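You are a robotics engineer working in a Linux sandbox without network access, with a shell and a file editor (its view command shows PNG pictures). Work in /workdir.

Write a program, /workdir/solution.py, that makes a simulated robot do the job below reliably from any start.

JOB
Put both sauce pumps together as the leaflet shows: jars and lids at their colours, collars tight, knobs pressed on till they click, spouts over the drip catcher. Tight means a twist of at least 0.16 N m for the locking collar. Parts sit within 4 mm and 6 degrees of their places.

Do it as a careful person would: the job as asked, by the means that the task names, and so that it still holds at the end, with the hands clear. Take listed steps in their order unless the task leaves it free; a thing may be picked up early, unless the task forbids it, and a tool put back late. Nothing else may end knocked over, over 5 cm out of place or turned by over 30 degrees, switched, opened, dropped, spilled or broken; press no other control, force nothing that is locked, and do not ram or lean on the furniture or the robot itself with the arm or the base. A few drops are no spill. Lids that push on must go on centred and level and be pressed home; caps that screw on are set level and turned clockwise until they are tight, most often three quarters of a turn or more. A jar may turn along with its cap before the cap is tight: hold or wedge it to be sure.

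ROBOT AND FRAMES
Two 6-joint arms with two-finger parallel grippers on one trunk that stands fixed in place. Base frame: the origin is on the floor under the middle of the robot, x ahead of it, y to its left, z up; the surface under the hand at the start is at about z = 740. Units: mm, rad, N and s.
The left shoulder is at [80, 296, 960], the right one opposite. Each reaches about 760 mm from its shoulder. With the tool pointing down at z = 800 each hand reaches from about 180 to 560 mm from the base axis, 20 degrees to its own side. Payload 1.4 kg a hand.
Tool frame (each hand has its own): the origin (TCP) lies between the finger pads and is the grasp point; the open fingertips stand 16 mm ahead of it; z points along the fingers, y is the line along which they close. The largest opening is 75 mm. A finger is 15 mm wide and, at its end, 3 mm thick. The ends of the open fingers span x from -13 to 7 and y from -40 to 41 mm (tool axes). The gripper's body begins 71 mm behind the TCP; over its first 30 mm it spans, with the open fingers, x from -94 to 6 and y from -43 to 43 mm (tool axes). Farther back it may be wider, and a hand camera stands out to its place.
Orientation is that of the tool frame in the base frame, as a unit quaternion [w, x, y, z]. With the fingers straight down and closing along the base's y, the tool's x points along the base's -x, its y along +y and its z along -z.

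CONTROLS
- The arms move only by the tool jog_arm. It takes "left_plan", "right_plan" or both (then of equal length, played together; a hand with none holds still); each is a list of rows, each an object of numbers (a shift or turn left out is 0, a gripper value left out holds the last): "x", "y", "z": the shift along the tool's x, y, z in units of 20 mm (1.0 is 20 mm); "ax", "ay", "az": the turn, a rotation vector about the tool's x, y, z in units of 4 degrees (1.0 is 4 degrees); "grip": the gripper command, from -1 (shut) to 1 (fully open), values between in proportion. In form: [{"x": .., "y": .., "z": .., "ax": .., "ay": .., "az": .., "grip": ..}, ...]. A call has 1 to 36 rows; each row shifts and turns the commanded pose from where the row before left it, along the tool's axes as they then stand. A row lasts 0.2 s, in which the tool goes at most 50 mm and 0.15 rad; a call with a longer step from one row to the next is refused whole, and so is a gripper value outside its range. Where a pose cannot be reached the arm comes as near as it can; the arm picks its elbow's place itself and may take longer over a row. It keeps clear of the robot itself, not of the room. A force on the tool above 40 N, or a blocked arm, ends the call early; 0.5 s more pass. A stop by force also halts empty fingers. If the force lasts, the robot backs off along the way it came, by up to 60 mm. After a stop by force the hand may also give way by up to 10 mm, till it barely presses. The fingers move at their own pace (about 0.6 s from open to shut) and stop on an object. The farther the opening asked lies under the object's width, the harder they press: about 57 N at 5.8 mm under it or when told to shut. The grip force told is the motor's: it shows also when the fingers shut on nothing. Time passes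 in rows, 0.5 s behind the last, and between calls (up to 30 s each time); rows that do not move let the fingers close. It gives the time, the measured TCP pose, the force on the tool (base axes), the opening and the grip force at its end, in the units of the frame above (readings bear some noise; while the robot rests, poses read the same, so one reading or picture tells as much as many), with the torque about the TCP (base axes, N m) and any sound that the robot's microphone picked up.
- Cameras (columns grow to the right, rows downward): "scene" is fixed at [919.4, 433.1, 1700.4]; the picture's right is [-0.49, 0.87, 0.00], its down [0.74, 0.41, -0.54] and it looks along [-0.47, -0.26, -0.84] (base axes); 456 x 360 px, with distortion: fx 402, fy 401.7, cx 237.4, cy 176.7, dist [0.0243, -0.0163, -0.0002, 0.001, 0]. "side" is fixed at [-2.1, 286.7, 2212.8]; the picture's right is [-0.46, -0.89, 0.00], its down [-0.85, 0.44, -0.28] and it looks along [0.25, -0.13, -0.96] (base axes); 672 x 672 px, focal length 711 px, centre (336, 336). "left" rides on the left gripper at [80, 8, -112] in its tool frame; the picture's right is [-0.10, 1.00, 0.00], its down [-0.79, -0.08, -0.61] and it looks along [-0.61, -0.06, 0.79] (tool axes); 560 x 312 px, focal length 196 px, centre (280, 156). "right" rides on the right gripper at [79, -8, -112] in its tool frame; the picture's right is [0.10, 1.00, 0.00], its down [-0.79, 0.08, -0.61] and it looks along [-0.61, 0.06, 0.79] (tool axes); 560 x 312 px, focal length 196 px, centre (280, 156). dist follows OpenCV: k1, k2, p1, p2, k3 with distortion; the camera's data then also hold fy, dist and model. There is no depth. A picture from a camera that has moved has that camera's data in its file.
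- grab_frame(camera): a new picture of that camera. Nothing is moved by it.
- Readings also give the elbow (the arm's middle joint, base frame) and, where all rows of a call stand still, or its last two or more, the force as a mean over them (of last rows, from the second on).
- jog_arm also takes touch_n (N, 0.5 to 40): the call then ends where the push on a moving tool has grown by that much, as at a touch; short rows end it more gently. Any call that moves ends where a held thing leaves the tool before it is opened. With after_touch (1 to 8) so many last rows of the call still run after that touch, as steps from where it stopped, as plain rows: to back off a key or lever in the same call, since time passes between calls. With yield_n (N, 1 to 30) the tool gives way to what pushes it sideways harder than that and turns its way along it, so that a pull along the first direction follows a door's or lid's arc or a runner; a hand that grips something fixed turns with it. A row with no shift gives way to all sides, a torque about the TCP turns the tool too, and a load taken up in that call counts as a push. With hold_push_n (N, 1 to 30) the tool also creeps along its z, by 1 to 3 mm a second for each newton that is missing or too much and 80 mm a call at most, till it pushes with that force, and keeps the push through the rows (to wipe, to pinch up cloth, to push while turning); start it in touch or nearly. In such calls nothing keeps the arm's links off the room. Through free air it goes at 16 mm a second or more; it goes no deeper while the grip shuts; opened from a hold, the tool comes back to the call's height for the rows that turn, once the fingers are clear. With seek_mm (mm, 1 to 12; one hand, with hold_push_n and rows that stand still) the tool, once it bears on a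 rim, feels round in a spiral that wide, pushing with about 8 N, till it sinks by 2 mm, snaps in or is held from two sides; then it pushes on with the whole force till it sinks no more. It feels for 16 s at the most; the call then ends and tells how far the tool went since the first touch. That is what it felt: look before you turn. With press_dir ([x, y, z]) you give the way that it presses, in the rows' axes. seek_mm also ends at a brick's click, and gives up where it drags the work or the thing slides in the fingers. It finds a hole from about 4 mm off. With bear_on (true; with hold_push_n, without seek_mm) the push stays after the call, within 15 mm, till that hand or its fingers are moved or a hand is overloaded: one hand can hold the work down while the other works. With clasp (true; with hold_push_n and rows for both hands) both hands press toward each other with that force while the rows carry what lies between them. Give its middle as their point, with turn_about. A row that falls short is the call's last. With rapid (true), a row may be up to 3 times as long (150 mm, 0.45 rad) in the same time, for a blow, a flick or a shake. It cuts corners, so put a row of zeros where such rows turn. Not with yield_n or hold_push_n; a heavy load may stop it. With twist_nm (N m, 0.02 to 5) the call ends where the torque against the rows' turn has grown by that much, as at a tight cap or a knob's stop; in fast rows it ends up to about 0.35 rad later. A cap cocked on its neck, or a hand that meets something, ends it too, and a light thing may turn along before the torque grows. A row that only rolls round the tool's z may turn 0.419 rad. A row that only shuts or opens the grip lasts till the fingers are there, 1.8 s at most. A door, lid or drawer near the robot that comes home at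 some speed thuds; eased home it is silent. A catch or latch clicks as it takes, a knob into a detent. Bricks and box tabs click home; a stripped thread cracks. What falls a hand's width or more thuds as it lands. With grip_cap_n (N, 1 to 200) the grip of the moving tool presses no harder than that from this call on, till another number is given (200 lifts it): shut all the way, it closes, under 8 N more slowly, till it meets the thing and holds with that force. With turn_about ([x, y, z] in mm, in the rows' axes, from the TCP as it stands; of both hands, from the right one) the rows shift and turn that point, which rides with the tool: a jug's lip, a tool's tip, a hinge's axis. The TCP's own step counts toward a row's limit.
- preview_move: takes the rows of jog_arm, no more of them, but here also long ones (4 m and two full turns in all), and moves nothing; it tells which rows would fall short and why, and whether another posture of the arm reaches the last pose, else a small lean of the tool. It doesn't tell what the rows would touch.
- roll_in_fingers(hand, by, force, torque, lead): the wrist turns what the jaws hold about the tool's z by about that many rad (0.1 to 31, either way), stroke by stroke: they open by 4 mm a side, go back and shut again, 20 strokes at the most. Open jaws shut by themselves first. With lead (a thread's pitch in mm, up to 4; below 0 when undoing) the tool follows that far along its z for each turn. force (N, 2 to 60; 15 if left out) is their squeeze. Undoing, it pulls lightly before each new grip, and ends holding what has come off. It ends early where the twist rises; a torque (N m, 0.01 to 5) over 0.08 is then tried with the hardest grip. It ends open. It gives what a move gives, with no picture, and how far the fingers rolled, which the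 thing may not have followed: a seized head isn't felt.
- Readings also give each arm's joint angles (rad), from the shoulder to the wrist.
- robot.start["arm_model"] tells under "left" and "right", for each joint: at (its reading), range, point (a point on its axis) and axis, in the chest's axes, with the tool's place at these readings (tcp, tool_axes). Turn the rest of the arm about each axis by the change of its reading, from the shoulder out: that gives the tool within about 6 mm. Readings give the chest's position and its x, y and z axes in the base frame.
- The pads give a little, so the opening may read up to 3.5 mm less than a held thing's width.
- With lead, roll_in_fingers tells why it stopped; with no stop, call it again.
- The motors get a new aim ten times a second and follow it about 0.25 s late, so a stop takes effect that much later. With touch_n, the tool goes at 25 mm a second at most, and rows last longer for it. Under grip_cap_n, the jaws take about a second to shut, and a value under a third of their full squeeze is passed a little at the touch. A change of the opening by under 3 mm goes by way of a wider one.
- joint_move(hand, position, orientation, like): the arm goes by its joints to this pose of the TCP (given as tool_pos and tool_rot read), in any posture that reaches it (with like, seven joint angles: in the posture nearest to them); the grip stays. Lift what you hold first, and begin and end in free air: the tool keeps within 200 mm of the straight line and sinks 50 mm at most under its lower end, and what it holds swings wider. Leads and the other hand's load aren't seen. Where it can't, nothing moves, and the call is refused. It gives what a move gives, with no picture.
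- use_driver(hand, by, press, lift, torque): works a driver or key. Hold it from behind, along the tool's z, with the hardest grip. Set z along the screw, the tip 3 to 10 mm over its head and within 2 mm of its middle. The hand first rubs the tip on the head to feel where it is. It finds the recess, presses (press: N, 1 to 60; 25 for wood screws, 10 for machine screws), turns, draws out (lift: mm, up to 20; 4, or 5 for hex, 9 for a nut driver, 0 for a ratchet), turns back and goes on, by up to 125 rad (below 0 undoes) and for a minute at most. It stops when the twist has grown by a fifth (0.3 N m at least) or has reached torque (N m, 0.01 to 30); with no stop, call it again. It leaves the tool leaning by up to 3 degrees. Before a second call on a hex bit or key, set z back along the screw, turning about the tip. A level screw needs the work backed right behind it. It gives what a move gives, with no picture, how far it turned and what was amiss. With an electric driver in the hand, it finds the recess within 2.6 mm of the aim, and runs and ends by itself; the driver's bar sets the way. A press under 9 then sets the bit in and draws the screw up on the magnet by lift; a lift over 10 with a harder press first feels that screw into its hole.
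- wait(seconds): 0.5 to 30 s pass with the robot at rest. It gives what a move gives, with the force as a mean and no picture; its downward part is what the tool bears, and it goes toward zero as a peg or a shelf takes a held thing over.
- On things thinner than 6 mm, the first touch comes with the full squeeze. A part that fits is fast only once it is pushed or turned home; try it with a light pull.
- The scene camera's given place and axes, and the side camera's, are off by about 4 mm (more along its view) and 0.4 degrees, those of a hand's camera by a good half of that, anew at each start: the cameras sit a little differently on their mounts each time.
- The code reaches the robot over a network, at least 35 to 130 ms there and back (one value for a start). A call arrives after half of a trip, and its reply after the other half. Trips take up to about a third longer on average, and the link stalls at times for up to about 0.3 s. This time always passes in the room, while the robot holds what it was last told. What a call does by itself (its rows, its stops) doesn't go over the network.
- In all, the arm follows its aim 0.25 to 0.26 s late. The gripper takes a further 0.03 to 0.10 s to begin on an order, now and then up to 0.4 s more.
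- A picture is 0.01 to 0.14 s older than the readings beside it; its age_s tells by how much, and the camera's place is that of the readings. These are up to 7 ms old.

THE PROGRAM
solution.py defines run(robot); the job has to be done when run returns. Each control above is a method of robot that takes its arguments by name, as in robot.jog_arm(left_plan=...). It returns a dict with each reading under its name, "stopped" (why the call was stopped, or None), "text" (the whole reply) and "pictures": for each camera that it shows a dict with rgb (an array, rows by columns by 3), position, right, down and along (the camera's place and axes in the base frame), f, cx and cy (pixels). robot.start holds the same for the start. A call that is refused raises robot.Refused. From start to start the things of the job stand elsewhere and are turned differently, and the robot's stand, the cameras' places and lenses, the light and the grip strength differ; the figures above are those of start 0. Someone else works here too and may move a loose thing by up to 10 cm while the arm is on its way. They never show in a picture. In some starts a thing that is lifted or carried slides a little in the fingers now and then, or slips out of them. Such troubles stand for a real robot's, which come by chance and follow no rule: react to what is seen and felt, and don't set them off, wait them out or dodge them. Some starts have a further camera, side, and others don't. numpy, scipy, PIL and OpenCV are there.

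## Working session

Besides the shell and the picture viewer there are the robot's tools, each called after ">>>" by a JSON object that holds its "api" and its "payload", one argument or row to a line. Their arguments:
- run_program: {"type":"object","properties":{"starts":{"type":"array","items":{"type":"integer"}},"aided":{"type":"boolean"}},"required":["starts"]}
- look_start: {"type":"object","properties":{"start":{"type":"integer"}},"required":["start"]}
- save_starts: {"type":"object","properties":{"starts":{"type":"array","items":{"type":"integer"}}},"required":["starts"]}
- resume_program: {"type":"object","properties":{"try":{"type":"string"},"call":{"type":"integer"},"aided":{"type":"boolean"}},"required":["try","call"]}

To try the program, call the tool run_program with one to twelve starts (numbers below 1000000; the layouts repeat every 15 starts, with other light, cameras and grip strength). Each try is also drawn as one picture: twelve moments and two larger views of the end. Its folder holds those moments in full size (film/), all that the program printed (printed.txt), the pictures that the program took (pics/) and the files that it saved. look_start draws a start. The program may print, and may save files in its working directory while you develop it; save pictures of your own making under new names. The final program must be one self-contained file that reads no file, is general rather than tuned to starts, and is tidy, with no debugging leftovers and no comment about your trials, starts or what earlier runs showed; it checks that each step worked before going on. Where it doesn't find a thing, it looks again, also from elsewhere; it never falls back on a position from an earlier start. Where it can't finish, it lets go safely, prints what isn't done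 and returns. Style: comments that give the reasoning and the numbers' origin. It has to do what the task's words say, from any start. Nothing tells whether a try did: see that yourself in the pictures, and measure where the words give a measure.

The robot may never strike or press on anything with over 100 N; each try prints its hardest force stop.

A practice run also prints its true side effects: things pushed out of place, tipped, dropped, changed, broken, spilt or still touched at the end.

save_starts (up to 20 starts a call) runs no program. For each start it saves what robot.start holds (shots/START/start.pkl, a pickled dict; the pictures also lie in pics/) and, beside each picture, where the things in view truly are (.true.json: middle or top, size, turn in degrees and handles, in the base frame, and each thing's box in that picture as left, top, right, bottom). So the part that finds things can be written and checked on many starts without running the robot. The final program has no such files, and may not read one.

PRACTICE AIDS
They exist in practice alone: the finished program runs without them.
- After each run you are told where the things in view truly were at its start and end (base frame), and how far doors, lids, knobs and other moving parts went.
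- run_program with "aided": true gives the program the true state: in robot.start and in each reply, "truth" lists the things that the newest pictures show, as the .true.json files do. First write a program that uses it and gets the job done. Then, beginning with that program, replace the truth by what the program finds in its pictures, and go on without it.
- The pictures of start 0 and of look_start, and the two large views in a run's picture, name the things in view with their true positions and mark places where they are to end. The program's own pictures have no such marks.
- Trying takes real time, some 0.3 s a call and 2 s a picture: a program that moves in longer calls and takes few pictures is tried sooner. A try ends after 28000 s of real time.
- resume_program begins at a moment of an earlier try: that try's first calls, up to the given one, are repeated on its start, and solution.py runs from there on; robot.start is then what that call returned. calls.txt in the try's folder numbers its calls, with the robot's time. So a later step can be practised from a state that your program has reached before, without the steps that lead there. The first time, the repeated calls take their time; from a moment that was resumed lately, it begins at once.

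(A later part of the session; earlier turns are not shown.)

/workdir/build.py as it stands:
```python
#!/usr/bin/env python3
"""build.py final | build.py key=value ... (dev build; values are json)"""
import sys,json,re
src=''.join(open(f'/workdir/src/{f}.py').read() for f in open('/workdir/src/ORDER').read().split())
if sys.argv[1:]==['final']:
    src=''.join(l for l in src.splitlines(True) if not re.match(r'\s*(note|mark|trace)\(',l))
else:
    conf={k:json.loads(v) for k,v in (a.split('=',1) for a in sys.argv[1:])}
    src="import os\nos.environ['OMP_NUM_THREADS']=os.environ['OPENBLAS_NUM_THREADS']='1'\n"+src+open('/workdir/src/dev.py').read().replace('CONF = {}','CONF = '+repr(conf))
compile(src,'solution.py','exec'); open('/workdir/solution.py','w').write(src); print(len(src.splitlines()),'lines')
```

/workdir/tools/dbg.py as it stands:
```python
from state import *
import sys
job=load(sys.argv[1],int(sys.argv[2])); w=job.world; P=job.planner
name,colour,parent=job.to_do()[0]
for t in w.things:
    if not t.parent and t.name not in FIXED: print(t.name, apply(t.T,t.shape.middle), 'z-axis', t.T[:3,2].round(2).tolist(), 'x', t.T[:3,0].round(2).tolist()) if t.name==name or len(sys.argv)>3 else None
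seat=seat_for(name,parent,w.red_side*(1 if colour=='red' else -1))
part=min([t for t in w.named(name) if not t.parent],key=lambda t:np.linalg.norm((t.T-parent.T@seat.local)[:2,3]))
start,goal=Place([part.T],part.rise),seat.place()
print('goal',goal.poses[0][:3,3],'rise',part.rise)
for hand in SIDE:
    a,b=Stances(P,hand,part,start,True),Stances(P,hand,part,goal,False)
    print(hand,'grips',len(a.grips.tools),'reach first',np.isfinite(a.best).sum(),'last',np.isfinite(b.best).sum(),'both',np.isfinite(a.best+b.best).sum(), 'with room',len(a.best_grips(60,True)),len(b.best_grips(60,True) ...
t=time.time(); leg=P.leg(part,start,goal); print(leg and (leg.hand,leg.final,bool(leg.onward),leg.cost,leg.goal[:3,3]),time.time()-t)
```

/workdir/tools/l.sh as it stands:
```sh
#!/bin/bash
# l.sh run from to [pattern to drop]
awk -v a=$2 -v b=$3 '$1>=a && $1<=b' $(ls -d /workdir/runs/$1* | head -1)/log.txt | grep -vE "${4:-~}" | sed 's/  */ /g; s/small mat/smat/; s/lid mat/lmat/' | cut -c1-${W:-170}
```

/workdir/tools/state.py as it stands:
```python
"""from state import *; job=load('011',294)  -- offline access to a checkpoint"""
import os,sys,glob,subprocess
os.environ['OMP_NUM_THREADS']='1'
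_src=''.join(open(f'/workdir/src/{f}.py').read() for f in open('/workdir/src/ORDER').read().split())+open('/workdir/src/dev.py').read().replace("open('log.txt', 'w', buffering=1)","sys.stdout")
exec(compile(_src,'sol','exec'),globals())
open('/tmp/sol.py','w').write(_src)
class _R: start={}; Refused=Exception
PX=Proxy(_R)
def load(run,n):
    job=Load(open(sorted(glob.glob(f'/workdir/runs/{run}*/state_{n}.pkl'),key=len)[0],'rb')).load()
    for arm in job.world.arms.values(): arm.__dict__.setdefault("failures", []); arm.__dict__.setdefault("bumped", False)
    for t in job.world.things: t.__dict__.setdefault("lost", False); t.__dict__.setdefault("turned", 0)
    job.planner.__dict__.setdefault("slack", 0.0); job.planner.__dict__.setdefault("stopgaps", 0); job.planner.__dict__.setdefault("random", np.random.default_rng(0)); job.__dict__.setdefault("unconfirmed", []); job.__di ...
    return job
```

```bash
cd /workdir; (cd tools; for k in 1 2; do timeout 1700 python3 topple.py "range($k-1,15,2)" $k > /tmp/topple$k.log 2>&1 & done) ; awk '/LEG knob/{c++} c>=1' runs/039_start48/log.txt | awk '$1<=730' | grep -v "press\| at \|seen\|settled" | sed -E 's/smat.*(plunger|knob:)/\1/' | cut -c1-120 | head -80; W=150 bash tools/l.sh 039_start58 640 757 | grep -E "LEG|TROUB|FOUND" | cut -c1-200; cd tools; python3 dbg.py 039_start58 676
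```

```text
 613  992 LEG knob [ 407.4 -202.9  748.2] right True False 1.20 30.40
 617  999    fit small mat:0.55/325/s3.4 knob:0.59/104/s0.3
 617  999 change [-0.3 -0.1  0.1][ 0. -0. -0.]
 619 1002    fit small mat:0.51/195/s2.5 knob:0.48/99/s0.8
 620 1003 width 29.30 30.40 52.20
 622 1004    fit small mat:0.52/245/s1.3 knob:0.43/70/s0.8
 622 1004 in hand [-0.5  0.   1.2][0.1 0.2 0.2]
 624 1010    fit lid mat:0.58/385/s1.2 stand:0.00/0! body:0.88/53/s2.3 red jar:0.00/0! red lid:0.68/131/s0.7 plunger:0.6
 626 1011    fit lid mat:0.59/363/s1.3 stand:0.28/19/s0.8! body:0.90/51/s0.5 red jar:0.81/9/s1.4! red lid:0.64/157/s0.7 
 626 1011 over [-0.2 -0.1  3.9]
 627 1014 sank 2 [2.5 0.3 1.7] [3.  4.3 2.9]
 628 1015    << jog_arm {'heard': 'snap'}
 628 1015 sank -4 [1.2 0.7 6.5] [4.5 5.2 3.6]
 631 1018 HEARD {'snap'}
 631 1018 MARK 16 cpu 96
 631 1018 LEG knob [ 482.5 -313.6  744.3] right True False 0.60 30.40
 634 1023    fit small mat:0.60/235/s3.6 knob:0.88/61/s2.0
 634 1023 change [ 1.8 -0.7 -3.1][-0.5 -0.2 -0.2]
 636 1026    fit small mat:0.62/156/s2.3 knob:0.64/85/s1.3
 637 1027 width 29.00 30.40 51.90
 639 1028    fit small mat:0.59/199/s1.4 knob:0.75/54/s0.6
 639 1028 in hand [-1.4  0.1  1.5][-0.4 -0.5  0.2]
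 641 1037    fit small mat:0.57/339/s3.3 stand:0.78/153/s0.5 body:0.70/13/s0.3! yellow jar:0.00/0! yellow lid:0.73/109/s
 643 1039    fit small mat:0.59/348/s1.3 stand:0.77/160/s0.9 body:0.70/28/s0.1 yellow jar:0.00/0! yellow lid:0.68/104/s1
 646 1042 over [-0.6  0.4  4.7]
 647 1044 sank 2 [ 4.1  2.4 10.1] [0.  3.1 4.6]
 648 1052 circled [ 4.  -3.1 11.1] [-3.  -4.4 -0.7]
 649 1060 circled [ 2.9 -2.2 11.2] [-1.6 -3.8 -0.3]
 652 1062    fit small mat:0.58/330/s1.2 stand:0.83/137/s0.5 body:0.78/20/s1.1! yellow jar:0.00/0! yellow lid:0.81/107/s
 655 1066 over [-0.6 -0.5  6.2]
 656 1068 sank 2 [ 4.  -0.  10.3] [1.4 3.8 4.9]
 657 1076 circled [ 2.8 -2.1  9.8] [-0.9 -2.8  0.5]
 658 1084 circled [ 1.3 -1.9  8.9] [-1.6 -3.8 -0.2]
 661 1086    fit small mat:0.58/338/s1.1 stand:0.84/126/s0.5 body:0.64/36/s0.3 yellow jar:0.00/0! yellow lid:0.80/124/s1
 662 1088 over [-0.   0.3  3.1]
 663 1090 sank 2 [ 2.5  2.3 11.4] [1.5 3.7 3.1]
 664 1097 circled [ 5.1 -3.9 12.2] [-2.3 -3.5 -1.2]
 665 1105 circled [ 3.4 -2.2 12.8] [-1.8 -3.7 -1.3]
 668 1108    fit small mat:0.58/330/s0.8 stand:0.81/148/s0.6 body:0.07/13/s0.1! yellow jar:0.00/0! yellow lid:0.59/91/s1
 671 1112 over [-0.8  0.5  3.6]
 672 1113 sank 2 [4.9 2.  7.1] [0.7 2.9 2.7]
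 673 1121 circled [ 4.1 -1.1  5.8] [-1.5 -3.2 -1.7]
 674 1129 circled [ 1.6 -2.9  2.4] [-1.6 -4.7 -1. ]
 675 1131 sank -4 [ 1.4 -0.5  8.1] [-1.9 -4.3  1.6]
 676 1138 circled [ 1.1 -1.3  5.2] [-2.3 -3.9 -0.8]
 699 1168    fit small mat:0.59/340/s0.8 stand:0.82/135/s0.5 body:0.60/34/s1.4 yellow jar:0.00/0! yellow lid:0.77/125/s1
 700 1170 over [-0.8  0.1  3.7]
 701 1171 sank 2 [ 5.1  1.8 10.5] [0.1 3.6 6.1]
 702 1179 circled [ 4.8 -4.6  9. ] [-1.5 -4.9 -1.1]
 703 1187 circled [ 4.3 -3.5  8.1] [-1.  -4.  -1.1]
 704 1188 TROUBLE the knob would not go in
 704 1188 MARK 16 cpu 99
 708 1201 down [-1.1 -0.4  0.5]
 711 1204    fit small mat:0.64/243/s3.6 knob:0.11/60/s2.7!
 712 1204    fit small mat:0.65/245/s0.9 knob:0.86/60/s2.1
 712 1204 LEG knob [ 323.1 -274.4  748.3] right True False 0.50 30.40
 715 1207    fit small mat:0.51/232/s1.1 knob:0.64/103/s1.0
 715 1207 change [-2.   1.5  0.5][-0. -0.  0.]
 717 1210    fit small mat:0.48/173/s1.0 knob:0.56/103/s0.9
 719 1212 width 29.50 30.40 51.80
 721 1214    fit small mat:0.51/199/s0.7 knob:0.59/70/s1.1
 721 1214 in hand [-1.1  0.1 -0.1][-0.   0.  -0.3]
 723 1219    fit small mat:0.64/248/s2.4 stand:0.78/388/s1.6 body:0.85/54/s0.5 yellow jar:0.45/52/s0.5 yellow lid:0.64/1
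 725 1221    fit small mat:0.65/252/s2.2 stand:0.72/418/s3.0 body:0.82/52/s1.3 yellow jar:0.66/12/s0.5! yellow lid:0.67/
 727 1223 over [-0.1 -0.3  1.2]
 728 1225 sank 2 [1.  0.9 1.6] [2.9 4.4 1.9]
 729 1226    << jog_arm {'heard': 'snap'}
 729 1226 sank -4 [0.6 1.4 6.4] [2.8 3.8 8.1]
 676 1133 TROUBLE no way was found to move the spout
 715 1211 FOUND in 18 missing [] loose stand(304,117)t1 spout(487,-323)t99
 715 1211 LEG spout [ 495.6 -278.1 753.3] right False True 7.30 10.80
spout [ 488.9 -324.4  746.5] z-axis [0.53, -0.83, -0.17] x [-0.12, 0.13, -0.98]
goal [354.2 104.8 821.6] rise 22.0
left grips 2948 reach first 0 last 5 both 0 with room 0 2
right grips 2948 reach first 81 last 70 both 0 with room 0 6
None 62.92762637138367
```

```bash
cd /workdir; ./build.py calls=1250 minutes=33 trace=0; ps -eo rss,cmd | grep topple | grep python | grep -v grep | grep -v timeout; cat /tmp/topple?.log | cut -c1-200
```

```text
2926 lines
006_start0 red jar [366. 469.] z [-0.3  1.   0. ]: L41/49w2c5.3 ok
006_start0 body [419. 279.] z [-1.  -0.1 -0.1]: L32/65c4.2>0^-0 L0/0 ok
006_start0 plunger [533. 191.] z [-0.8 -0.6 -0.1]: L4/4c5.9[13s]>94^0 L45/49c3.0 ok
006_start0 collar [ 261. -143.] z [-0. -0. -1.]: L41/50c6.5>90^24 L10/10c5.6>90^0 L50/41c4.0>0^14 L0/0 ok
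006_start0 knob [ 397. -104.] z [-0. -0. -1.]: R49/42c5.3[6s]>90^14 R26/65c2.8 ok
007_start2 red jar [329. 470.] z [0.3 1.  0. ]: L25/65c4.6>0^-0 L0/0 ok
007_start2 body [627. 424.] z [-1.   0.2 -0.1]: L38/57c4.0>0^-0 L0/0 ok
007_start2 plunger [428. -38.] z [ 0.  -1.  -0.1]: R29/65c4.5 ok
007_start2 collar [291. -87.] z [ 0.7 -0.7  0. ]: L10/10c5.7>90^0 L50/41c4.0>0^14 L0/0 ok
007_start2 knob [ 346. -147.] z [0.8 0.5 0. ]: L34/57c2.5 ok
007_start4 red jar [405. 388.] z [-0.8  0.6  0. ]: L49/41 ok
007_start4 body [523. 107.] z [-0.3  1.  -0.1]: L48/49c4.2>0^-0 L16/16 ok
007_start4 plunger [ 543. -133.] z [-0.6 -0.8 -0.1]: R29/65c3.5 ok
007_start4 collar [ 486. -204.] z [0.5 0.9 0. ]: R34/34c7.1>90^0 L50/41c4.0>0^14 L0/0 ok
007_start1 red jar [521. 499.] z [-0.9  0.4  0. ]: L49/41c3.5>0^-0 L0/0 ok
007_start1 body [576. 454.] z [-0.8 -0.6 -0.1]: L30/65c4.2>0^-0 L0/0 ok
007_start1 plunger [527. -84.] z [-0.7 -0.7 -0.1]: R45/49c4.6>0^-0 L8/8 ok
007_start1 collar [371. -46.] z [-0.2  1.   0. ]: L10/10c5.6>90^0 L50/41c4.0>0^14 L0/0 ok
007_start1 knob [ 487. -174.] z [-0.8  0.7  0. ]: L42/49 ok
007_start3 red jar [398. 398.] z [-0.9  0.3  0. ]: L49/41c3.5>0^-0 L0/0 ok
007_start3 body [511. 388.] z [ 0.1 -1.  -0.1]: L38/57w19c4.7>0^-0 L0/0 ok
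007_start3 plunger [503. 164.] z [-0.8 -0.6 -0.1]: L12/12c6.4[16s]>94^0 L45/49c3.0 ok
007_start3 collar [ 366. -157.] z [-0.6  0.8  0. ]: L50/41c4.0>0^14 L0/0 ok
007_start3 knob [ 384. -194.] z [-0.7 -0.7  0. ]: R42/49c2.9 ok
007_start5 red jar [471. 364.] z [-0.5 -0.8  0. ]: L33/57w2c10.7[37s]>0^-0 L0/0 ok
007_start5 body [559. 350.] z [-0.3 -1.  -0.1]: L38/57w19c4.6>0^-0 L0/0 ok
```

>>> {"api": "run_program", "payload": {
  "starts": [57,59,66,61,64,67,68,69,63,73]
}}

```text
start 57: the program ran to its end; ended at 1288 s after 780 calls; force stops 0; side effects: none; picture: runs/040_start57/film.png
truly, at the start (base frame, mm): pump stand middle [544.0, 114.0, 766.0], turned -101.0 degrees; drip catcher middle [373.0, 466.0, 757.0], turned -92.0 degrees; red sauce jar middle [503.0, 407.0, 790.0], turned 10.0 degrees; pump body middle [615.0, 445.0, 800.0], turned 172.0 degrees; red jar lid middle [410.0, 304.0, 764.0], turned -92.0 degrees; pump spring middle [398.0, 90.0, 762.0], turned -165.0 degrees; pump plunger middle [599.0, -49.0, 792.0], turned -90.0 degrees; pump spout middle [541.0, -281.0, 756.0], turned -15.0 degrees; yellow sauce jar middle [498.0, 532.0, 790.0], turned -49.0 degrees; pump body middle [761.0, 433.0, 792.0], turned 165.0 degrees; yellow jar lid middle [553.0, 299.0, 764.0], turned -92.0 degrees; valve ball middle [424.0, -60.0, 755.0], turned -119.0 degrees; pump spring middle [420.0, -283.0, 770.0], turned -43.0 degrees; pump plunger middle [599.0, -119.0, 792.0], turned -90.0 degrees; pump spout middle [638.0, -410.0, 748.0], turned -15.0 degrees; locking collar middle [363.0, -214.0, 757.0], turned 177.0 degrees
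truly, at the end (base frame, mm): pump stand middle [416.0, 141.0, 766.0], turned -100.0 degrees; drip catcher middle [358.0, 150.0, 756.0], turned -100.0 degrees; red sauce jar middle [455.0, 185.0, 790.0], turned 79.0 degrees; pump body middle [455.0, 185.0, 804.0], turned -102.0 degrees; red jar lid middle [455.0, 185.0, 837.0], turned -101.0 degrees; pump plunger middle [475.0, 181.0, 867.0], turned -76.0 degrees; pump spout middle [396.0, 197.0, 853.0], turned -100.0 degrees; yellow sauce jar middle [439.0, 86.0, 790.0], turned -101.0 degrees; pump body middle [439.0, 86.0, 804.0], turned -101.0 degrees; yellow jar lid middle [438.0, 85.0, 837.0], turned -101.0 degrees; valve ball middle [475.0, 180.0, 767.0], turned -108.0 degrees; pump spring middle [459.0, 82.0, 800.0], turned -88.0 degrees; pump plunger middle [459.0, 82.0, 867.0], turned -114.0 degrees; pump spout middle [379.0, 95.0, 853.0], turned -96.0 degrees; locking collar middle [475.0, 181.0, 852.0], turned 73.0 degrees; pump knob middle [475.0, 181.0, 913.0], turned -66.0 degrees

start 59: the program ran to its end; ended at 1254 s after 710 calls; force stops 0; side effects: none; picture: runs/040_start59/film.png
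truly, at the start (base frame, mm): pump stand middle [459.0, 123.0, 766.0], turned -84.0 degrees; drip catcher middle [258.0, 501.0, 757.0], turned -92.0 degrees; red sauce jar middle [388.0, 441.0, 790.0], turned -1.0 degrees; pump body middle [496.0, 558.0, 800.0], turned -178.0 degrees; red jar lid middle [296.0, 340.0, 764.0], turned -92.0 degrees; valve ball middle [231.0, 261.0, 747.0], turned -51.0 degrees; pump spring middle [257.0, -115.0, 770.0], turned 116.0 degrees; pump plunger middle [500.0, -55.0, 792.0], turned -90.0 degrees; pump spout middle [438.0, -174.0, 756.0], turned -116.0 degrees; yellow sauce jar middle [360.0, 555.0, 790.0], turned -92.0 degrees; pump body middle [504.0, 448.0, 800.0], turned -101.0 degrees; yellow jar lid middle [439.0, 335.0, 764.0], turned -92.0 degrees; valve ball middle [447.0, -301.0, 755.0], turned 63.0 degrees; pump spring middle [348.0, 8.0, 750.0], turned -179.0 degrees; pump plunger middle [500.0, -125.0, 792.0], turned -90.0 degrees; pump spout middle [609.0, -323.0, 748.0], turned 43.0 degrees
truly, at the end (base frame, mm): pump stand middle [344.0, 103.0, 766.0], turned -83.0 degrees; drip catcher middle [285.0, 94.0, 756.0], turned 98.0 degrees; red sauce jar middle [370.0, 156.0, 790.0], turned -83.0 degrees; pump body middle [382.0, 57.0, 804.0], turned -85.0 degrees; red jar lid middle [370.0, 155.0, 837.0], turned -83.0 degrees; valve ball middle [391.0, 159.0, 767.0], turned -50.0 degrees; pump spring middle [390.0, 158.0, 800.0], turned 171.0 degrees; pump plunger middle [391.0, 159.0, 867.0], turned -34.0 degrees; pump spout middle [311.0, 144.0, 853.0], turned -76.0 degrees; yellow sauce jar middle [382.0, 57.0, 790.0], turned -84.0 degrees; pump body middle [371.0, 156.0, 804.0], turned -83.0 degrees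; yellow jar lid middle [383.0, 57.0, 837.0], turned -84.0 degrees; pump spring middle [403.0, 59.0, 800.0], turned -137.0 degrees; pump plunger middle [402.0, 59.0, 867.0], turned -74.0 degrees; pump spout middle [322.0, 52.0, 853.0], turned -85.0 degrees; locking collar middle [391.0, 158.0, 852.0], turned -79.0 degrees

start 66: the program ran to its end; ended at 1059 s after 606 calls; force stops 0; side effects: none; picture: runs/040_start66/film.png
truly, at the start (base frame, mm): pump stand middle [402.0, 169.0, 766.0], turned -90.0 degrees; drip catcher middle [261.0, 534.0, 757.0], turned -95.0 degrees; red sauce jar middle [358.0, 491.0, 790.0], turned -95.0 degrees; pump body middle [486.0, 605.0, 800.0], turned -23.0 degrees; red jar lid middle [291.0, 371.0, 764.0], turned -95.0 degrees; valve ball middle [491.0, -247.0, 755.0], turned -66.0 degrees; pump spring middle [451.0, -105.0, 770.0], turned 59.0 degrees; pump plunger middle [500.0, -5.0, 792.0], turned -90.0 degrees; pump spout middle [561.0, -181.0, 752.0], turned -167.0 degrees; yellow sauce jar middle [365.0, 583.0, 790.0], turned -95.0 degrees; pump body middle [497.0, 485.0, 800.0], turned 167.0 degrees; yellow jar lid middle [433.0, 360.0, 764.0], turned -95.0 degrees; valve ball middle [426.0, -11.0, 755.0], turned -84.0 degrees; pump spring middle [212.0, -165.0, 762.0], turned -80.0 degrees; pump plunger middle [500.0, -75.0, 792.0], turned -90.0 degrees; pump spout middle [406.0, -314.0, 748.0], turned -55.0 degrees
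truly, at the end (base frame, mm): pump stand middle [363.0, 138.0, 766.0], turned -88.0 degrees; drip catcher middle [304.0, 135.0, 756.0], turned -88.0 degrees; red sauce jar middle [392.0, 190.0, 790.0], turned -89.0 degrees; pump body middle [396.0, 90.0, 804.0], turned -90.0 degrees; red jar lid middle [392.0, 188.0, 837.0], turned -89.0 degrees; valve ball middle [416.0, 91.0, 767.0], turned -57.0 degrees; pump spring middle [412.0, 189.0, 800.0], turned 150.0 degrees; pump plunger middle [412.0, 189.0, 867.0], turned 62.0 degrees; pump spout middle [331.0, 188.0, 853.0], turned -89.0 degrees; yellow sauce jar middle [396.0, 90.0, 790.0], turned -89.0 degrees; pump body middle [392.0, 189.0, 804.0], turned -89.0 degrees; yellow jar lid middle [395.0, 90.0, 837.0], turned -89.0 degrees; valve ball middle [412.0, 189.0, 767.0], turned -26.0 degrees; pump spring middle [416.0, 90.0, 800.0], turned 170.0 degrees; pump plunger middle [416.0, 90.0, 867.0], turned -100.0 degrees; pump spout middle [335.0, 90.0, 853.0], turned -89.0 degrees

start 61: the program ran to its end; ended at 1162 s after 691 calls; force stops 0; side effects: pu knob1 is still touched; picture: runs/040_start61/film.png
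truly, at the start (base frame, mm): pump stand middle [558.0, 174.0, 766.0], turned -89.0 degrees; drip catcher middle [377.0, 505.0, 757.0], turned -90.0 degrees; red sauce jar middle [489.0, 528.0, 790.0], turned -19.0 degrees; pump body middle [620.0, 633.0, 797.0], turned 38.0 degrees; red jar lid middle [420.0, 345.0, 764.0], turned -90.0 degrees; valve ball middle [365.0, 114.0, 747.0], turned -93.0 degrees; pump spring middle [360.0, 152.0, 762.0], turned -72.0 degrees; pump plunger middle [600.0, -5.0, 792.0], turned -90.0 degrees; pump spout middle [566.0, -183.0, 756.0], turned 14.0 degrees; yellow sauce jar middle [485.0, 676.0, 782.0], turned 142.0 degrees; pump body middle [671.0, 499.0, 796.0], turned -4.0 degrees; yellow jar lid middle [563.0, 345.0, 764.0], turned -90.0 degrees; valve ball middle [467.0, -23.0, 755.0], turned -2.0 degrees; pump spring middle [495.0, -90.0, 770.0], turned 102.0 degrees; pump plunger middle [600.0, -75.0, 792.0], turned -90.0 degrees; pump spout middle [616.0, -327.0, 748.0], turned 175.0 degrees
truly, at the end (base frame, mm): pump stand middle [400.0, 164.0, 766.0], turned -87.0 degrees; drip catcher middle [340.0, 159.0, 756.0], turned -87.0 degrees; red sauce jar middle [429.0, 215.0, 790.0], turned -87.0 degrees; pump body middle [433.0, 116.0, 804.0], turned -89.0 degrees; red jar lid middle [431.0, 215.0, 837.0], turned -87.0 degrees; pump spring middle [450.0, 215.0, 800.0], turned -1.0 degrees; pump plunger middle [450.0, 216.0, 867.0], turned -84.0 degrees; pump spout middle [566.0, -183.0, 756.0], turned 14.0 degrees; yellow sauce jar middle [433.0, 116.0, 790.0], turned 92.0 degrees; pump body middle [430.0, 214.0, 804.0], turned -87.0 degrees; yellow jar lid middle [433.0, 116.0, 837.0], turned -89.0 degrees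; pump spring middle [453.0, 117.0, 800.0], turned 74.0 degrees; pump plunger middle [453.0, 117.0, 867.0], turned -58.0 degrees; pump spout middle [616.0, -327.0, 748.0], turned 175.0 degrees; locking collar middle [450.0, 215.0, 852.0], turned -21.0 degrees; pump knob middle [450.0, 216.0, 913.0], turned 21.0 degrees

start 64: the program ran to its end; ended at 1295 s after 777 calls; force stops 0; side effects: pu spout1 is still touched; picture: runs/040_start64/film.png
truly, at the start (base frame, mm): pump stand middle [521.0, 51.0, 766.0], turned -175.0 degrees; drip catcher middle [377.0, 405.0, 757.0], turned -90.0 degrees; red sauce jar middle [477.0, 333.0, 790.0], turned 104.0 degrees; pump body middle [704.0, 566.0, 792.0], turned 158.0 degrees; red jar lid middle [420.0, 245.0, 764.0], turned -90.0 degrees; pump spring middle [505.0, -157.0, 770.0], turned -100.0 degrees; pump plunger middle [600.0, -105.0, 792.0], turned -90.0 degrees; pump spout middle [577.0, -265.0, 782.0], turned -90.0 degrees; yellow sauce jar middle [521.0, 507.0, 790.0], turned 123.0 degrees; pump body middle [634.0, 367.0, 800.0], turned -172.0 degrees; yellow jar lid middle [563.0, 245.0, 764.0], turned -90.0 degrees; valve ball middle [356.0, -212.0, 755.0], turned 100.0 degrees; pump spring middle [313.0, -245.0, 762.0], turned 88.0 degrees; pump plunger middle [600.0, -175.0, 792.0], turned -90.0 degrees; pump spout middle [643.0, -308.0, 752.0], turned 158.0 degrees; locking collar middle [390.0, -255.0, 757.0], turned -90.0 degrees
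truly, at the end (base frame, mm): pump stand middle [372.0, 79.0, 766.0], turned -170.0 degrees; drip catcher middle [362.0, 138.0, 756.0], turned -171.0 degrees; red sauce jar middle [427.0, 56.0, 790.0], turned 9.0 degrees; pump body middle [328.0, 40.0, 804.0], turned -173.0 degrees; red jar lid middle [427.0, 56.0, 837.0], turned -172.0 degrees; pump spring middle [431.0, 37.0, 800.0], turned 68.0 degrees; pump plunger middle [430.0, 37.0, 867.0], turned -121.0 degrees; pump spout middle [420.0, 117.0, 853.0], turned -174.0 degrees; yellow sauce jar middle [328.0, 40.0, 790.0], turned 8.0 degrees; pump body middle [427.0, 56.0, 804.0], turned -172.0 degrees; yellow jar lid middle [328.0, 39.0, 837.0], turned -173.0 degrees; valve ball middle [430.0, 37.0, 767.0], turned 65.0 degrees; pump spring middle [331.0, 20.0, 800.0], turned -29.0 degrees; pump plunger middle [330.0, 20.0, 867.0], turned -123.0 degrees; pump spout middle [319.0, 101.0, 884.0], turned -172.0 degrees; locking collar middle [430.0, 37.0, 852.0], turned -162.0 degrees

start 67: the program ran to its end; ended at 1224 s after 731 calls; force stops 1, the hardest at 40 N; side effects: none; picture: runs/040_start67/film.png
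truly, at the start (base frame, mm): pump stand middle [437.0, 67.0, 766.0], turned -93.0 degrees; drip catcher middle [256.0, 412.0, 757.0], turned -103.0 degrees; red sauce jar middle [384.0, 382.0, 790.0], turned -93.0 degrees; pump body middle [506.0, 412.0, 800.0], turned -170.0 degrees; red jar lid middle [321.0, 260.0, 764.0], turned -93.0 degrees; valve ball middle [502.0, -63.0, 747.0], turned 16.0 degrees; pump spring middle [230.0, -296.0, 762.0], turned 163.0 degrees; pump plunger middle [500.0, -105.0, 792.0], turned -90.0 degrees; pump spout middle [557.0, -296.0, 756.0], turned -69.0 degrees; yellow sauce jar middle [423.0, 547.0, 782.0], turned 95.0 degrees; pump body middle [596.0, 355.0, 792.0], turned -152.0 degrees; yellow jar lid middle [464.0, 253.0, 764.0], turned -93.0 degrees; valve ball middle [486.0, -415.0, 747.0], turned -9.0 degrees; pump spring middle [268.0, -410.0, 750.0], turned -4.0 degrees; pump plunger middle [500.0, -175.0, 792.0], turned -90.0 degrees; pump spout middle [616.0, -403.0, 748.0], turned -115.0 degrees
truly, at the end (base frame, mm): pump stand middle [346.0, 90.0, 766.0], turned -92.0 degrees; drip catcher middle [287.0, 90.0, 756.0], turned 88.0 degrees; red sauce jar middle [380.0, 139.0, 790.0], turned -93.0 degrees; pump body middle [381.0, 140.0, 804.0], turned -93.0 degrees; red jar lid middle [380.0, 139.0, 837.0], turned -94.0 degrees; pump spring middle [401.0, 139.0, 800.0], turned 162.0 degrees; pump plunger middle [401.0, 139.0, 867.0], turned -63.0 degrees; pump spout middle [305.0, -308.0, 756.0], turned -120.0 degrees; yellow sauce jar middle [377.0, 40.0, 790.0], turned 88.0 degrees; pump body middle [378.0, 41.0, 804.0], turned -92.0 degrees; yellow jar lid middle [378.0, 41.0, 837.0], turned -92.0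 degrees; pump spring middle [399.0, 40.0, 800.0], turned 31.0 degrees; pump plunger middle [399.0, 41.0, 867.0], turned -83.0 degrees; pump spout middle [616.0, -403.0, 748.0], turned -115.0 degrees; locking collar middle [401.0, 139.0, 852.0], turned 153.0 degrees; pump knob middle [401.0, 139.0, 913.0], turned 164.0 degrees

start 68: the program ran to its end; ended at 1121 s after 651 calls; force stops 0; side effects: none; picture: runs/040_start68/film.png
truly, at the start (base frame, mm): pump stand middle [387.0, 100.0, 766.0], turned -89.0 degrees; drip catcher middle [262.0, 465.0, 757.0], turned -82.0 degrees; red sauce jar middle [366.0, 443.0, 790.0], turned -82.0 degrees; pump body middle [560.0, 553.0, 797.0], turned -114.0 degrees; red jar lid middle [326.0, 312.0, 764.0], turned -82.0 degrees; valve ball middle [300.0, -167.0, 755.0], turned -2.0 degrees; pump spring middle [210.0, -60.0, 762.0], turned -169.0 degrees; pump plunger middle [500.0, -55.0, 792.0], turned -90.0 degrees; pump spout middle [510.0, -242.0, 756.0], turned 90.0 degrees; yellow sauce jar middle [344.0, 593.0, 788.0], turned 43.0 degrees; pump body middle [633.0, 441.0, 792.0], turned 70.0 degrees; yellow jar lid middle [467.0, 331.0, 764.0], turned -82.0 degrees; valve ball middle [543.0, -136.0, 755.0], turned -8.0 degrees; pump spring middle [350.0, -259.0, 770.0], turned -105.0 degrees; pump plunger middle [500.0, -125.0, 792.0], turned -90.0 degrees; pump spout middle [525.0, -334.0, 752.0], turned 97.0 degrees
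truly, at the end (base frame, mm): pump stand middle [364.0, 90.0, 766.0], turned -86.0 degrees; drip catcher middle [305.0, 84.0, 756.0], turned -86.0 degrees; red sauce jar middle [392.0, 142.0, 790.0], turned -87.0 degrees; pump body middle [400.0, 41.0, 804.0], turned -86.0 degrees; red jar lid middle [393.0, 142.0, 837.0], turned -88.0 degrees; valve ball middle [420.0, 43.0, 767.0], turned 76.0 degrees; pump plunger middle [413.0, 143.0, 867.0], turned -36.0 degrees; pump spout middle [333.0, 140.0, 853.0], turned -87.0 degrees; yellow sauce jar middle [399.0, 42.0, 790.0], turned 93.0 degrees; pump body middle [393.0, 142.0, 804.0], turned -88.0 degrees; yellow jar lid middle [399.0, 42.0, 837.0], turned -87.0 degrees; valve ball middle [413.0, 144.0, 767.0], turned 142.0 degrees; pump spring middle [419.0, 43.0, 800.0], turned -120.0 degrees; pump plunger middle [420.0, 43.0, 867.0], turned -116.0 degrees; pump spout middle [339.0, 38.0, 853.0], turned -87.0 degrees; locking collar middle [413.0, 143.0, 852.0], turned 0.0 degrees

start 69: the program ran to its end; ended at 1288 s after 720 calls; force stops 0; side effects: pu spout1 is still touched; picture: runs/040_start69/film.png
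truly, at the start (base frame, mm): pump stand middle [383.0, 66.0, 766.0], turned -87.0 degrees; drip catcher middle [313.0, 415.0, 757.0], turned 97.0 degrees; red sauce jar middle [405.0, 383.0, 790.0], turned -175.0 degrees; pump body middle [562.0, 472.0, 800.0], turned 167.0 degrees; red jar lid middle [363.0, 282.0, 764.0], turned -86.0 degrees; valve ball middle [527.0, 3.0, 747.0], turned -145.0 degrees; pump spring middle [579.0, 122.0, 762.0], turned 27.0 degrees; pump plunger middle [550.0, -105.0, 792.0], turned -90.0 degrees; pump spout middle [519.0, -240.0, 756.0], turned -116.0 degrees; yellow sauce jar middle [382.0, 586.0, 787.0], turned 10.0 degrees; pump body middle [701.0, 387.0, 792.0], turned -169.0 degrees; yellow jar lid middle [506.0, 292.0, 764.0], turned -86.0 degrees; valve ball middle [678.0, -222.0, 747.0], turned -173.0 degrees; pump spring middle [552.0, -58.0, 762.0], turned 155.0 degrees; pump plunger middle [550.0, -175.0, 792.0], turned -90.0 degrees; pump spout middle [471.0, -360.0, 752.0], turned 170.0 degrees
truly, at the end (base frame, mm): pump stand middle [360.0, 90.0, 766.0], turned -90.0 degrees; drip catcher middle [300.0, 88.0, 756.0], turned 90.0 degrees; red sauce jar middle [392.0, 140.0, 790.0], turned -90.0 degrees; pump body middle [393.0, 139.0, 804.0], turned -90.0 degrees; red jar lid middle [392.0, 139.0, 837.0], turned -91.0 degrees; pump spring middle [413.0, 140.0, 800.0], turned 152.0 degrees; pump plunger middle [413.0, 140.0, 867.0], turned -34.0 degrees; pump spout middle [333.0, 139.0, 853.0], turned -90.0 degrees; yellow sauce jar middle [392.0, 40.0, 790.0], turned -91.0 degrees; pump body middle [393.0, 41.0, 804.0], turned -91.0 degrees; yellow jar lid middle [392.0, 40.0, 837.0], turned -90.0 degrees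; valve ball middle [413.0, 40.0, 767.0], turned 101.0 degrees; pump spring middle [413.0, 41.0, 800.0], turned -67.0 degrees; pump plunger middle [413.0, 41.0, 867.0], turned -63.0 degrees; pump spout middle [332.0, 40.0, 865.0], turned -97.0 degrees; locking collar middle [413.0, 140.0, 852.0], turned -4.0 degrees

start 63: the program ran to its end; ended at 1303 s after 804 calls; force stops 0; side effects: pu spout1 is still touched; picture: runs/040_start63/film.png
truly, at the start (base frame, mm): pump stand middle [488.0, 107.0, 766.0], turned -97.0 degrees; drip catcher middle [336.0, 548.0, 757.0], turned 91.0 degrees; red sauce jar middle [427.0, 420.0, 790.0], turned -90.0 degrees; pump body middle [676.0, 631.0, 792.0], turned 41.0 degrees; red jar lid middle [370.0, 295.0, 764.0], turned -90.0 degrees; valve ball middle [505.0, -38.0, 755.0], turned 101.0 degrees; pump spring middle [349.0, 199.0, 762.0], turned 138.0 degrees; pump plunger middle [550.0, -55.0, 792.0], turned -90.0 degrees; pump spout middle [498.0, -176.0, 756.0], turned -173.0 degrees; yellow sauce jar middle [485.0, 602.0, 782.0], turned -107.0 degrees; pump body middle [611.0, 434.0, 798.0], turned 124.0 degrees; yellow jar lid middle [513.0, 295.0, 764.0], turned -90.0 degrees; valve ball middle [280.0, 23.0, 747.0], turned 148.0 degrees; pump spring middle [314.0, 147.0, 762.0], turned -35.0 degrees; pump plunger middle [550.0, -125.0, 792.0], turned -90.0 degrees; pump spout middle [583.0, -277.0, 752.0], turned 122.0 degrees
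truly, at the end (base frame, mm): pump stand middle [369.0, 140.0, 766.0], turned -97.0 degrees; drip catcher middle [309.0, 146.0, 756.0], turned -97.0 degrees; red sauce jar middle [407.0, 186.0, 790.0], turned -98.0 degrees; pump body middle [397.0, 88.0, 804.0], turned -97.0 degrees; red jar lid middle [406.0, 185.0, 837.0], turned -99.0 degrees; valve ball middle [417.0, 86.0, 767.0], turned -47.0 degrees; pump spring middle [426.0, 182.0, 800.0], turned 48.0 degrees; pump plunger middle [427.0, 182.0, 867.0], turned -48.0 degrees; pump spout middle [347.0, 194.0, 853.0], turned -98.0 degrees; yellow sauce jar middle [395.0, 87.0, 790.0], turned -97.0 degrees; pump body middle [406.0, 185.0, 804.0], turned -99.0 degrees; yellow jar lid middle [397.0, 89.0, 837.0], turned -97.0 degrees; valve ball middle [426.0, 182.0, 767.0], turned 88.0 degrees; pump spring middle [416.0, 85.0, 800.0], turned -174.0 degrees; pump plunger middle [417.0, 86.0, 867.0], turned -92.0 degrees; pump spout middle [281.0, 6.0, 1010.0], turned 99.0 degrees
KeyError('left')

start 73: the program ran to its end; ended at 1254 s after 723 calls; force stops 0; side effects: none; picture: runs/040_start73/film.png
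truly, at the start (base frame, mm): pump stand middle [296.0, 118.0, 766.0], turned -18.0 degrees; drip catcher middle [183.0, 488.0, 755.0], turned 87.0 degrees; red sauce jar middle [327.0, 420.0, 790.0], turned -90.0 degrees; pump body middle [606.0, 552.0, 792.0], turned 152.0 degrees; red jar lid middle [270.0, 295.0, 764.0], turned -90.0 degrees; pump spring middle [220.0, -382.0, 762.0], turned 52.0 degrees; pump plunger middle [450.0, -55.0, 792.0], turned -90.0 degrees; pump spout middle [505.0, -190.0, 754.0], turned 164.0 degrees; yellow sauce jar middle [288.0, 636.0, 782.0], turned -71.0 degrees; pump body middle [484.0, 437.0, 800.0], turned 152.0 degrees; yellow jar lid middle [413.0, 295.0, 764.0], turned -90.0 degrees; valve ball middle [266.0, -60.0, 755.0], turned -174.0 degrees; pump spring middle [498.0, 159.0, 762.0], turned -12.0 degrees; pump plunger middle [450.0, -125.0, 792.0], turned -90.0 degrees; pump spout middle [483.0, -320.0, 750.0], turned 121.0 degrees; locking collar middle [204.0, -199.0, 757.0], turned -174.0 degrees
truly, at the end (base frame, mm): pump stand middle [296.0, 118.0, 766.0], turned -18.0 degrees; drip catcher middle [276.0, 61.0, 756.0], turned -19.0 degrees; red sauce jar middle [259.0, 163.0, 790.0], turned 161.0 degrees; pump body middle [354.0, 133.0, 804.0], turned -20.0 degrees; red jar lid middle [257.0, 163.0, 837.0], turned -20.0 degrees; pump spring middle [361.0, 151.0, 800.0], turned -69.0 degrees; pump plunger middle [265.0, 183.0, 867.0], turned -10.0 degrees; pump spout middle [238.0, 107.0, 853.0], turned -20.0 degrees; yellow sauce jar middle [353.0, 132.0, 790.0], turned 161.0 degrees; pump body middle [258.0, 164.0, 804.0], turned -20.0 degrees; yellow jar lid middle [354.0, 132.0, 837.0], turned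 -20.0 degrees; valve ball middle [362.0, 151.0, 767.0], turned -111.0 degrees; pump spring middle [265.0, 182.0, 800.0], turned -112.0 degrees; pump plunger middle [361.0, 151.0, 867.0], turned -29.0 degrees; pump spout middle [483.0, -320.0, 749.0], turned 120.0 degrees; locking collar middle [265.0, 183.0, 852.0], turned 62.0 degrees
```

```bash
cd /workdir; pkill -f topple.py; for s in 57 59 66 61 64 67 68 69 63 73; do echo == $s $(stat -c %y runs/040_start$s/log.txt | cut -c12-19); grep -E 'TROUB|<<|END' runs/040_start$s/log.txt | grep -v "'heard': '\(snap\|thud\)'}\|the torque grew" | cut -c1-170 | head -12; done; tail -22 runs/040_start63/log.txt | cut -c1-150; grep -c . /tmp/topple?.log; grep -h -v ' ok$' /tmp/topple?.log | cut -c1-200
```

```text
== 57 12:56:46
 780 1288 END cpu 120 MB 569
== 59 12:57:39
 710 1254 END cpu 142 MB 394
== 66 12:52:55
 606 1059 END cpu 92 MB 394
== 61 12:58:14
 692 1162 END cpu 91 MB 390
== 64 12:58:45
 212  349 TROUBLE the red lid lies otherwise than planned for
 671 1138 TROUBLE the spout was lost from sight
 778 1295 END cpu 128 MB 543
== 67 12:58:09
 204  311 TROUBLE the ball has shifted in the fingers
 278  418    << jog_arm {'stopped': 'stopped in row 1 (right hand): the force on the tool passed its limit at 40 N (the readings are from after the stop)'}
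 280  420 TROUBLE the spring was lost from sight
 690 1151 TROUBLE the knob would not go in
 732 1224 END cpu 130 MB 531
== 68 12:54:21
 651 1121 END cpu 101 MB 390
== 69 12:58:45
 387  635 TROUBLE the collar lies otherwise than planned for
 721 1288 END cpu 134 MB 631
== 63 12:58:24
 643 1046 TROUBLE the spout was lost from sight
 746 1224 TROUBLE the right hand does not get at the spout
 773 1256 TROUBLE the spout was not passed over: the spout was lost from sight
 804 1303    << jog_arm {'right hand out of reach, approached as far as the arm can': 'row 2 (row 2: the arm would meet the other arm; short by 14.0 mm and 0.0 rad)'}
 804 1303 TROUBLE the right arm was stopped: out of reach
 804 1303 END cpu 146 MB 1021
== 73 12:58:48
 684 1169 TROUBLE no way was found to move the spout
 724 1254 END cpu 201 MB 832
 800 1299 seen [0.6 0.6 3.9]
 801 1300 settled [ 1.3 -0.4 -0.3]
 802 1301 width 14.30 11.80 52.10
 804 1303    << jog_arm {'right hand out of reach, approached as far as the arm can': 'row 2 (row 2: the arm would meet the other arm; short by 14.0 m
 804 1303 TROUBLE the right arm was stopped: out of reach
 804 1303 MARK 18 cpu 145
 804 1303 Traceback (most recent call last):
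  File "solution.py", line 2921, in run
    else: job.do()
          ~~~~~~^^
  File "solution.py", line 2809, in do
    self.advance()
    ~~~~~~~~~~~~^^
  File "solution.py", line 2775, in advance
    self.free_hands()
    ~~~~~~~~~~~~~~~^^
  File "solution.py", line 2699, in free_hands
    leg = self.planner.put_back(self.legs[arm.hand])
                                ~~~~~~~~~^^^^^^^^^^
KeyError: 'left'

 804 1303 END cpu 146 MB 1021
/tmp/topple1.log:40
/tmp/topple2.log:35
007_start9 red jar [351. 402.] z [0.8 0.5 0. ]: NONE[34][(np.int64(0), 0), (np.int64(0), 0)][353.96 100.62]
007_start12 plunger [564.  79.] z [ 0.5 -0.9 -0.1]: NONE[172][(np.int64(58), 0), (np.int64(4), 0)][413.54 127.61]
007_start14 red jar [350. 442.] z [0.3 1.  0. ]: NONE[70][(np.int64(2), 0), (np.int64(0), 0)][345.54  88.84]
Traceback (most recent call last):
  File "/workdir/tools/topple.py", line 6, in <module>
    J=load(SURVEYS[i]); W=J.world; P=J.planner; done=set(); t0=time.time()
           ~~~~~~~^^^
IndexError: list index out of range
007_start11 red jar [421. 516.] z [-0.9 -0.4  0. ]: NONE[264][(np.int64(0), 0), (np.int64(0), 0)][399.79 199.22]
Traceback (most recent call last):
  File "/workdir/tools/topple.py", line 6, in <module>
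    J=load(SURVEYS[i]); W=J.world; P=J.planner; done=set(); t0=time.time()
           ~~~~~~~^^^
IndexError: list index out of range
```

```bash
cd /workdir; for r in 040_start59 040_start57 039_start45 040_start69; do echo == $r; awk '/LEG spout/{c++} c>=1' runs/$r/log.txt | grep -E "LEG|in hand|over|sank|circled|SITS|TROUB" | cut -c1-110 | tail -24; done
```

```text
== 040_start59
 627 1117 LEG spout [ 387.6 -202.6  759.1] right False True 5.40 10.80
 635 1133 in hand [ 0.7  0.1 -0.5][-0.2  0.6  0.9]
 651 1167 in hand [-0.3  0.6  2.3][ 0.4  0.4 -0.4]
 657 1178 over [ 0.3 -0.6  4.2]
 658 1180 sank 15 [ 0.3 -1.5 -0.8] [0.2 0.2 2.4]
 659 1181 sank 6 [ 0.9  0.1 -2.1] [ 0.5 -0.9  0.6]
 660 1182 sank -4 [ 0.8 -2.1  3.4] [-0.1  3.   5.6]
 667 1189 SITS 0.67 200.27 [ 0.4 -0.4 -1.5][0.8 1.2 4.2]
 667 1189 LEG spout [ 648.3 -335.9  748.7] right False True 6.40 10.80
 680 1206 in hand [-1.6 -0.2 -0.3][-0.3 -0.5  0.4]
 693 1229 in hand [-0.8 -0.4 -1. ][-0.2  0.5  0. ]
 699 1240 over [0.2 0.3 1. ]
 700 1241 sank 15 [ 1.3 -0.5  2. ] [1.1 1.  0.4]
 701 1242 sank 6 [1.1 0.2 2.4] [0.5 0.1 1.2]
 702 1244 sank -4 [ 0.8 -0.8  4.8] [ 0.5 -0.6  2.8]
 709 1250 SITS 0.50 164.47 [ 0.3 -0.3 -1.4][ 1.1 -0.4 -0.5]
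== 040_start57
 678 1124 LEG spout [ 550.4 -340.1  754.8] right False True 3.90 10.80
 688 1136 in hand [-1.6 -0.   0. ][-0.3  0.2  0.6]
 703 1160 in hand [ 1.6 -0.1  0.5][ 2.2  2.7 -0.2]
 710 1171 over [-0.7  1.3  4.3]
 711 1173 sank 15 [ 2.8 -0.4  2.1] [0.5 1.1 0.5]
 712 1174 sank 6 [ 2.8 -0.1  0.7] [1.4 0.8 0.4]
 713 1175 sank -4 [ 2.8 -0.2  3.3] [0.9 0.3 3.7]
 720 1182 SITS 0.67 194.33 [-0.  -0.2 -2.5][ 0.3 -0.2  0.9]
 720 1182 LEG spout [ 645.7 -469.5  748.5] right False False 8.30 11.80
 733 1221 in hand [ 0.6 -0.4 -3.9][0.8 2.1 0. ]
 740 1230 LEG spout [ 355.4 -300.7  757.9] right False True 3.80 10.80
 752 1245 in hand [ 0.3  0.2 -1.5][-0.   0.6 -0. ]
 765 1267 in hand [0.3 0.4 1.4][-0.   0.1  0.1]
 769 1274 over [-0.1 -0.2  5.5]
 770 1276 sank 15 [ 1.2 -0.6  0.8] [ 0.5 -0.8  1.4]
 771 1277 sank 6 [ 1.  -0.8  0.7] [-1.2 -0.5  0.9]
 772 1278 sank -4 [ 1.4 -2.   4.6] [-0.7  0.9  4. ]
 779 1285 SITS 0.62 187.75 [0.1 0.  2.3][ 1.9 -1.8  1.7]
== 039_start45
 664 1162 LEG spout [ 441.  -196.8  758. ] right False True 3.90 10.80
 676 1178 in hand [-0.6  0.1 -1.9][ 0.2 -0.2 -0.3]
 690 1200 in hand [-0.   0.3  1. ][-0.7  0.5  0.2]
 695 1209 over [-0.5 -0.3  3.5]
 696 1211 sank 15 [ 1.8 -2.1  0.7] [0.4 0.4 0.2]
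 697 1212 sank 6 [ 1.3 -1.   0.4] [-0.2 -0.2  0.7]
 698 1214 sank -4 [ 2.2 -0.5  3.5] [-1.9 -0.6  2.6]
 705 1221 SITS 0.66 201.40 [ 0.8 -0.1  2. ][ 2.3  0.  -0.6]
 705 1221 LEG spout [ 606.1 -222.7  748.6] right False True 6.00 10.80
 718 1238 in hand [ 0.9 -0.1 -1.3][ 0.5 -0.7 -0.6]
 731 1266 in hand [-0.4  0.4  1.2][-0.   0.  -0.1]
 738 1279 over [-0.7  0.6  4.2]
 739 1281 sank 15 [1.9 0.5 0.9] [ 0.  -1.5  1.1]
 740 1282 sank 6 [ 1.4 -1.3  2.6] [1.4 1.  0.9]
 741 1283 sank -4 [ 2.3 -0.9  4.1] [-0.4 -0.2  3.1]
 748 1290 SITS 0.62 202.14 [ 0.5 -0.3 -1. ][ 1.   2.2 -2.4]
== 040_start69
 625 1108 LEG spout [ 468.3 -262.1  760.2] right False True 4.20 10.80
 635 1125 in hand [ 0.2  0.1 -1.8][-0.4  0.2 -0.6]
 651 1152 in hand [-0.6  0.5  0.9][ 0.3  0.1 -0.4]
 655 1161 over [0.3 0.1 3.5]
 656 1163 sank 15 [ 2.1 -0.9  1.3] [ 1.1 -0.2  2.5]
 657 1164 sank 6 [ 1.9 -0.9  0.3] [1.4 0.1 0.8]
 658 1165 sank -4 [ 3.  -0.5  2.7] [0.7 0.  2. ]
 665 1172 SITS 0.66 207.17 [ 0.3 -0.2 -1.2][ 0.9 -0.1 -0.2]
 665 1172 LEG spout [ 506.8 -379.6  745.3] right False False 6.90 11.80
 674 1210 in hand [-0.3  0.7 -0.2][-1.4 -0.5 -0. ]
 681 1218 LEG spout [ 431.6 -236.3  757.9] right False True 4.00 10.80
 691 1230 in hand [-0.5 -0.1 -0.2][ 0.1 -0.1 -0.7]
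 708 1256 in hand [2.  0.3 0.9][2.8 7.3 1.3]
 716 1269 over [ 0.7 -0.4  3.1]
 717 1270 sank 15 [ 3.9 -4.5  7.6] [-0.3  0.2  2.4]
 718 1278 circled [ 1.1 -5.5  3.2] [ 2.6 -1.9  0.6]
 719 1280 sank 6 [ 2.2 -6.6  6.4] [-4.   0.3  0.7]
 720 1288 circled [ 2.3 -7.7  5.2] [ 2.  -3.4 -0.2]
```

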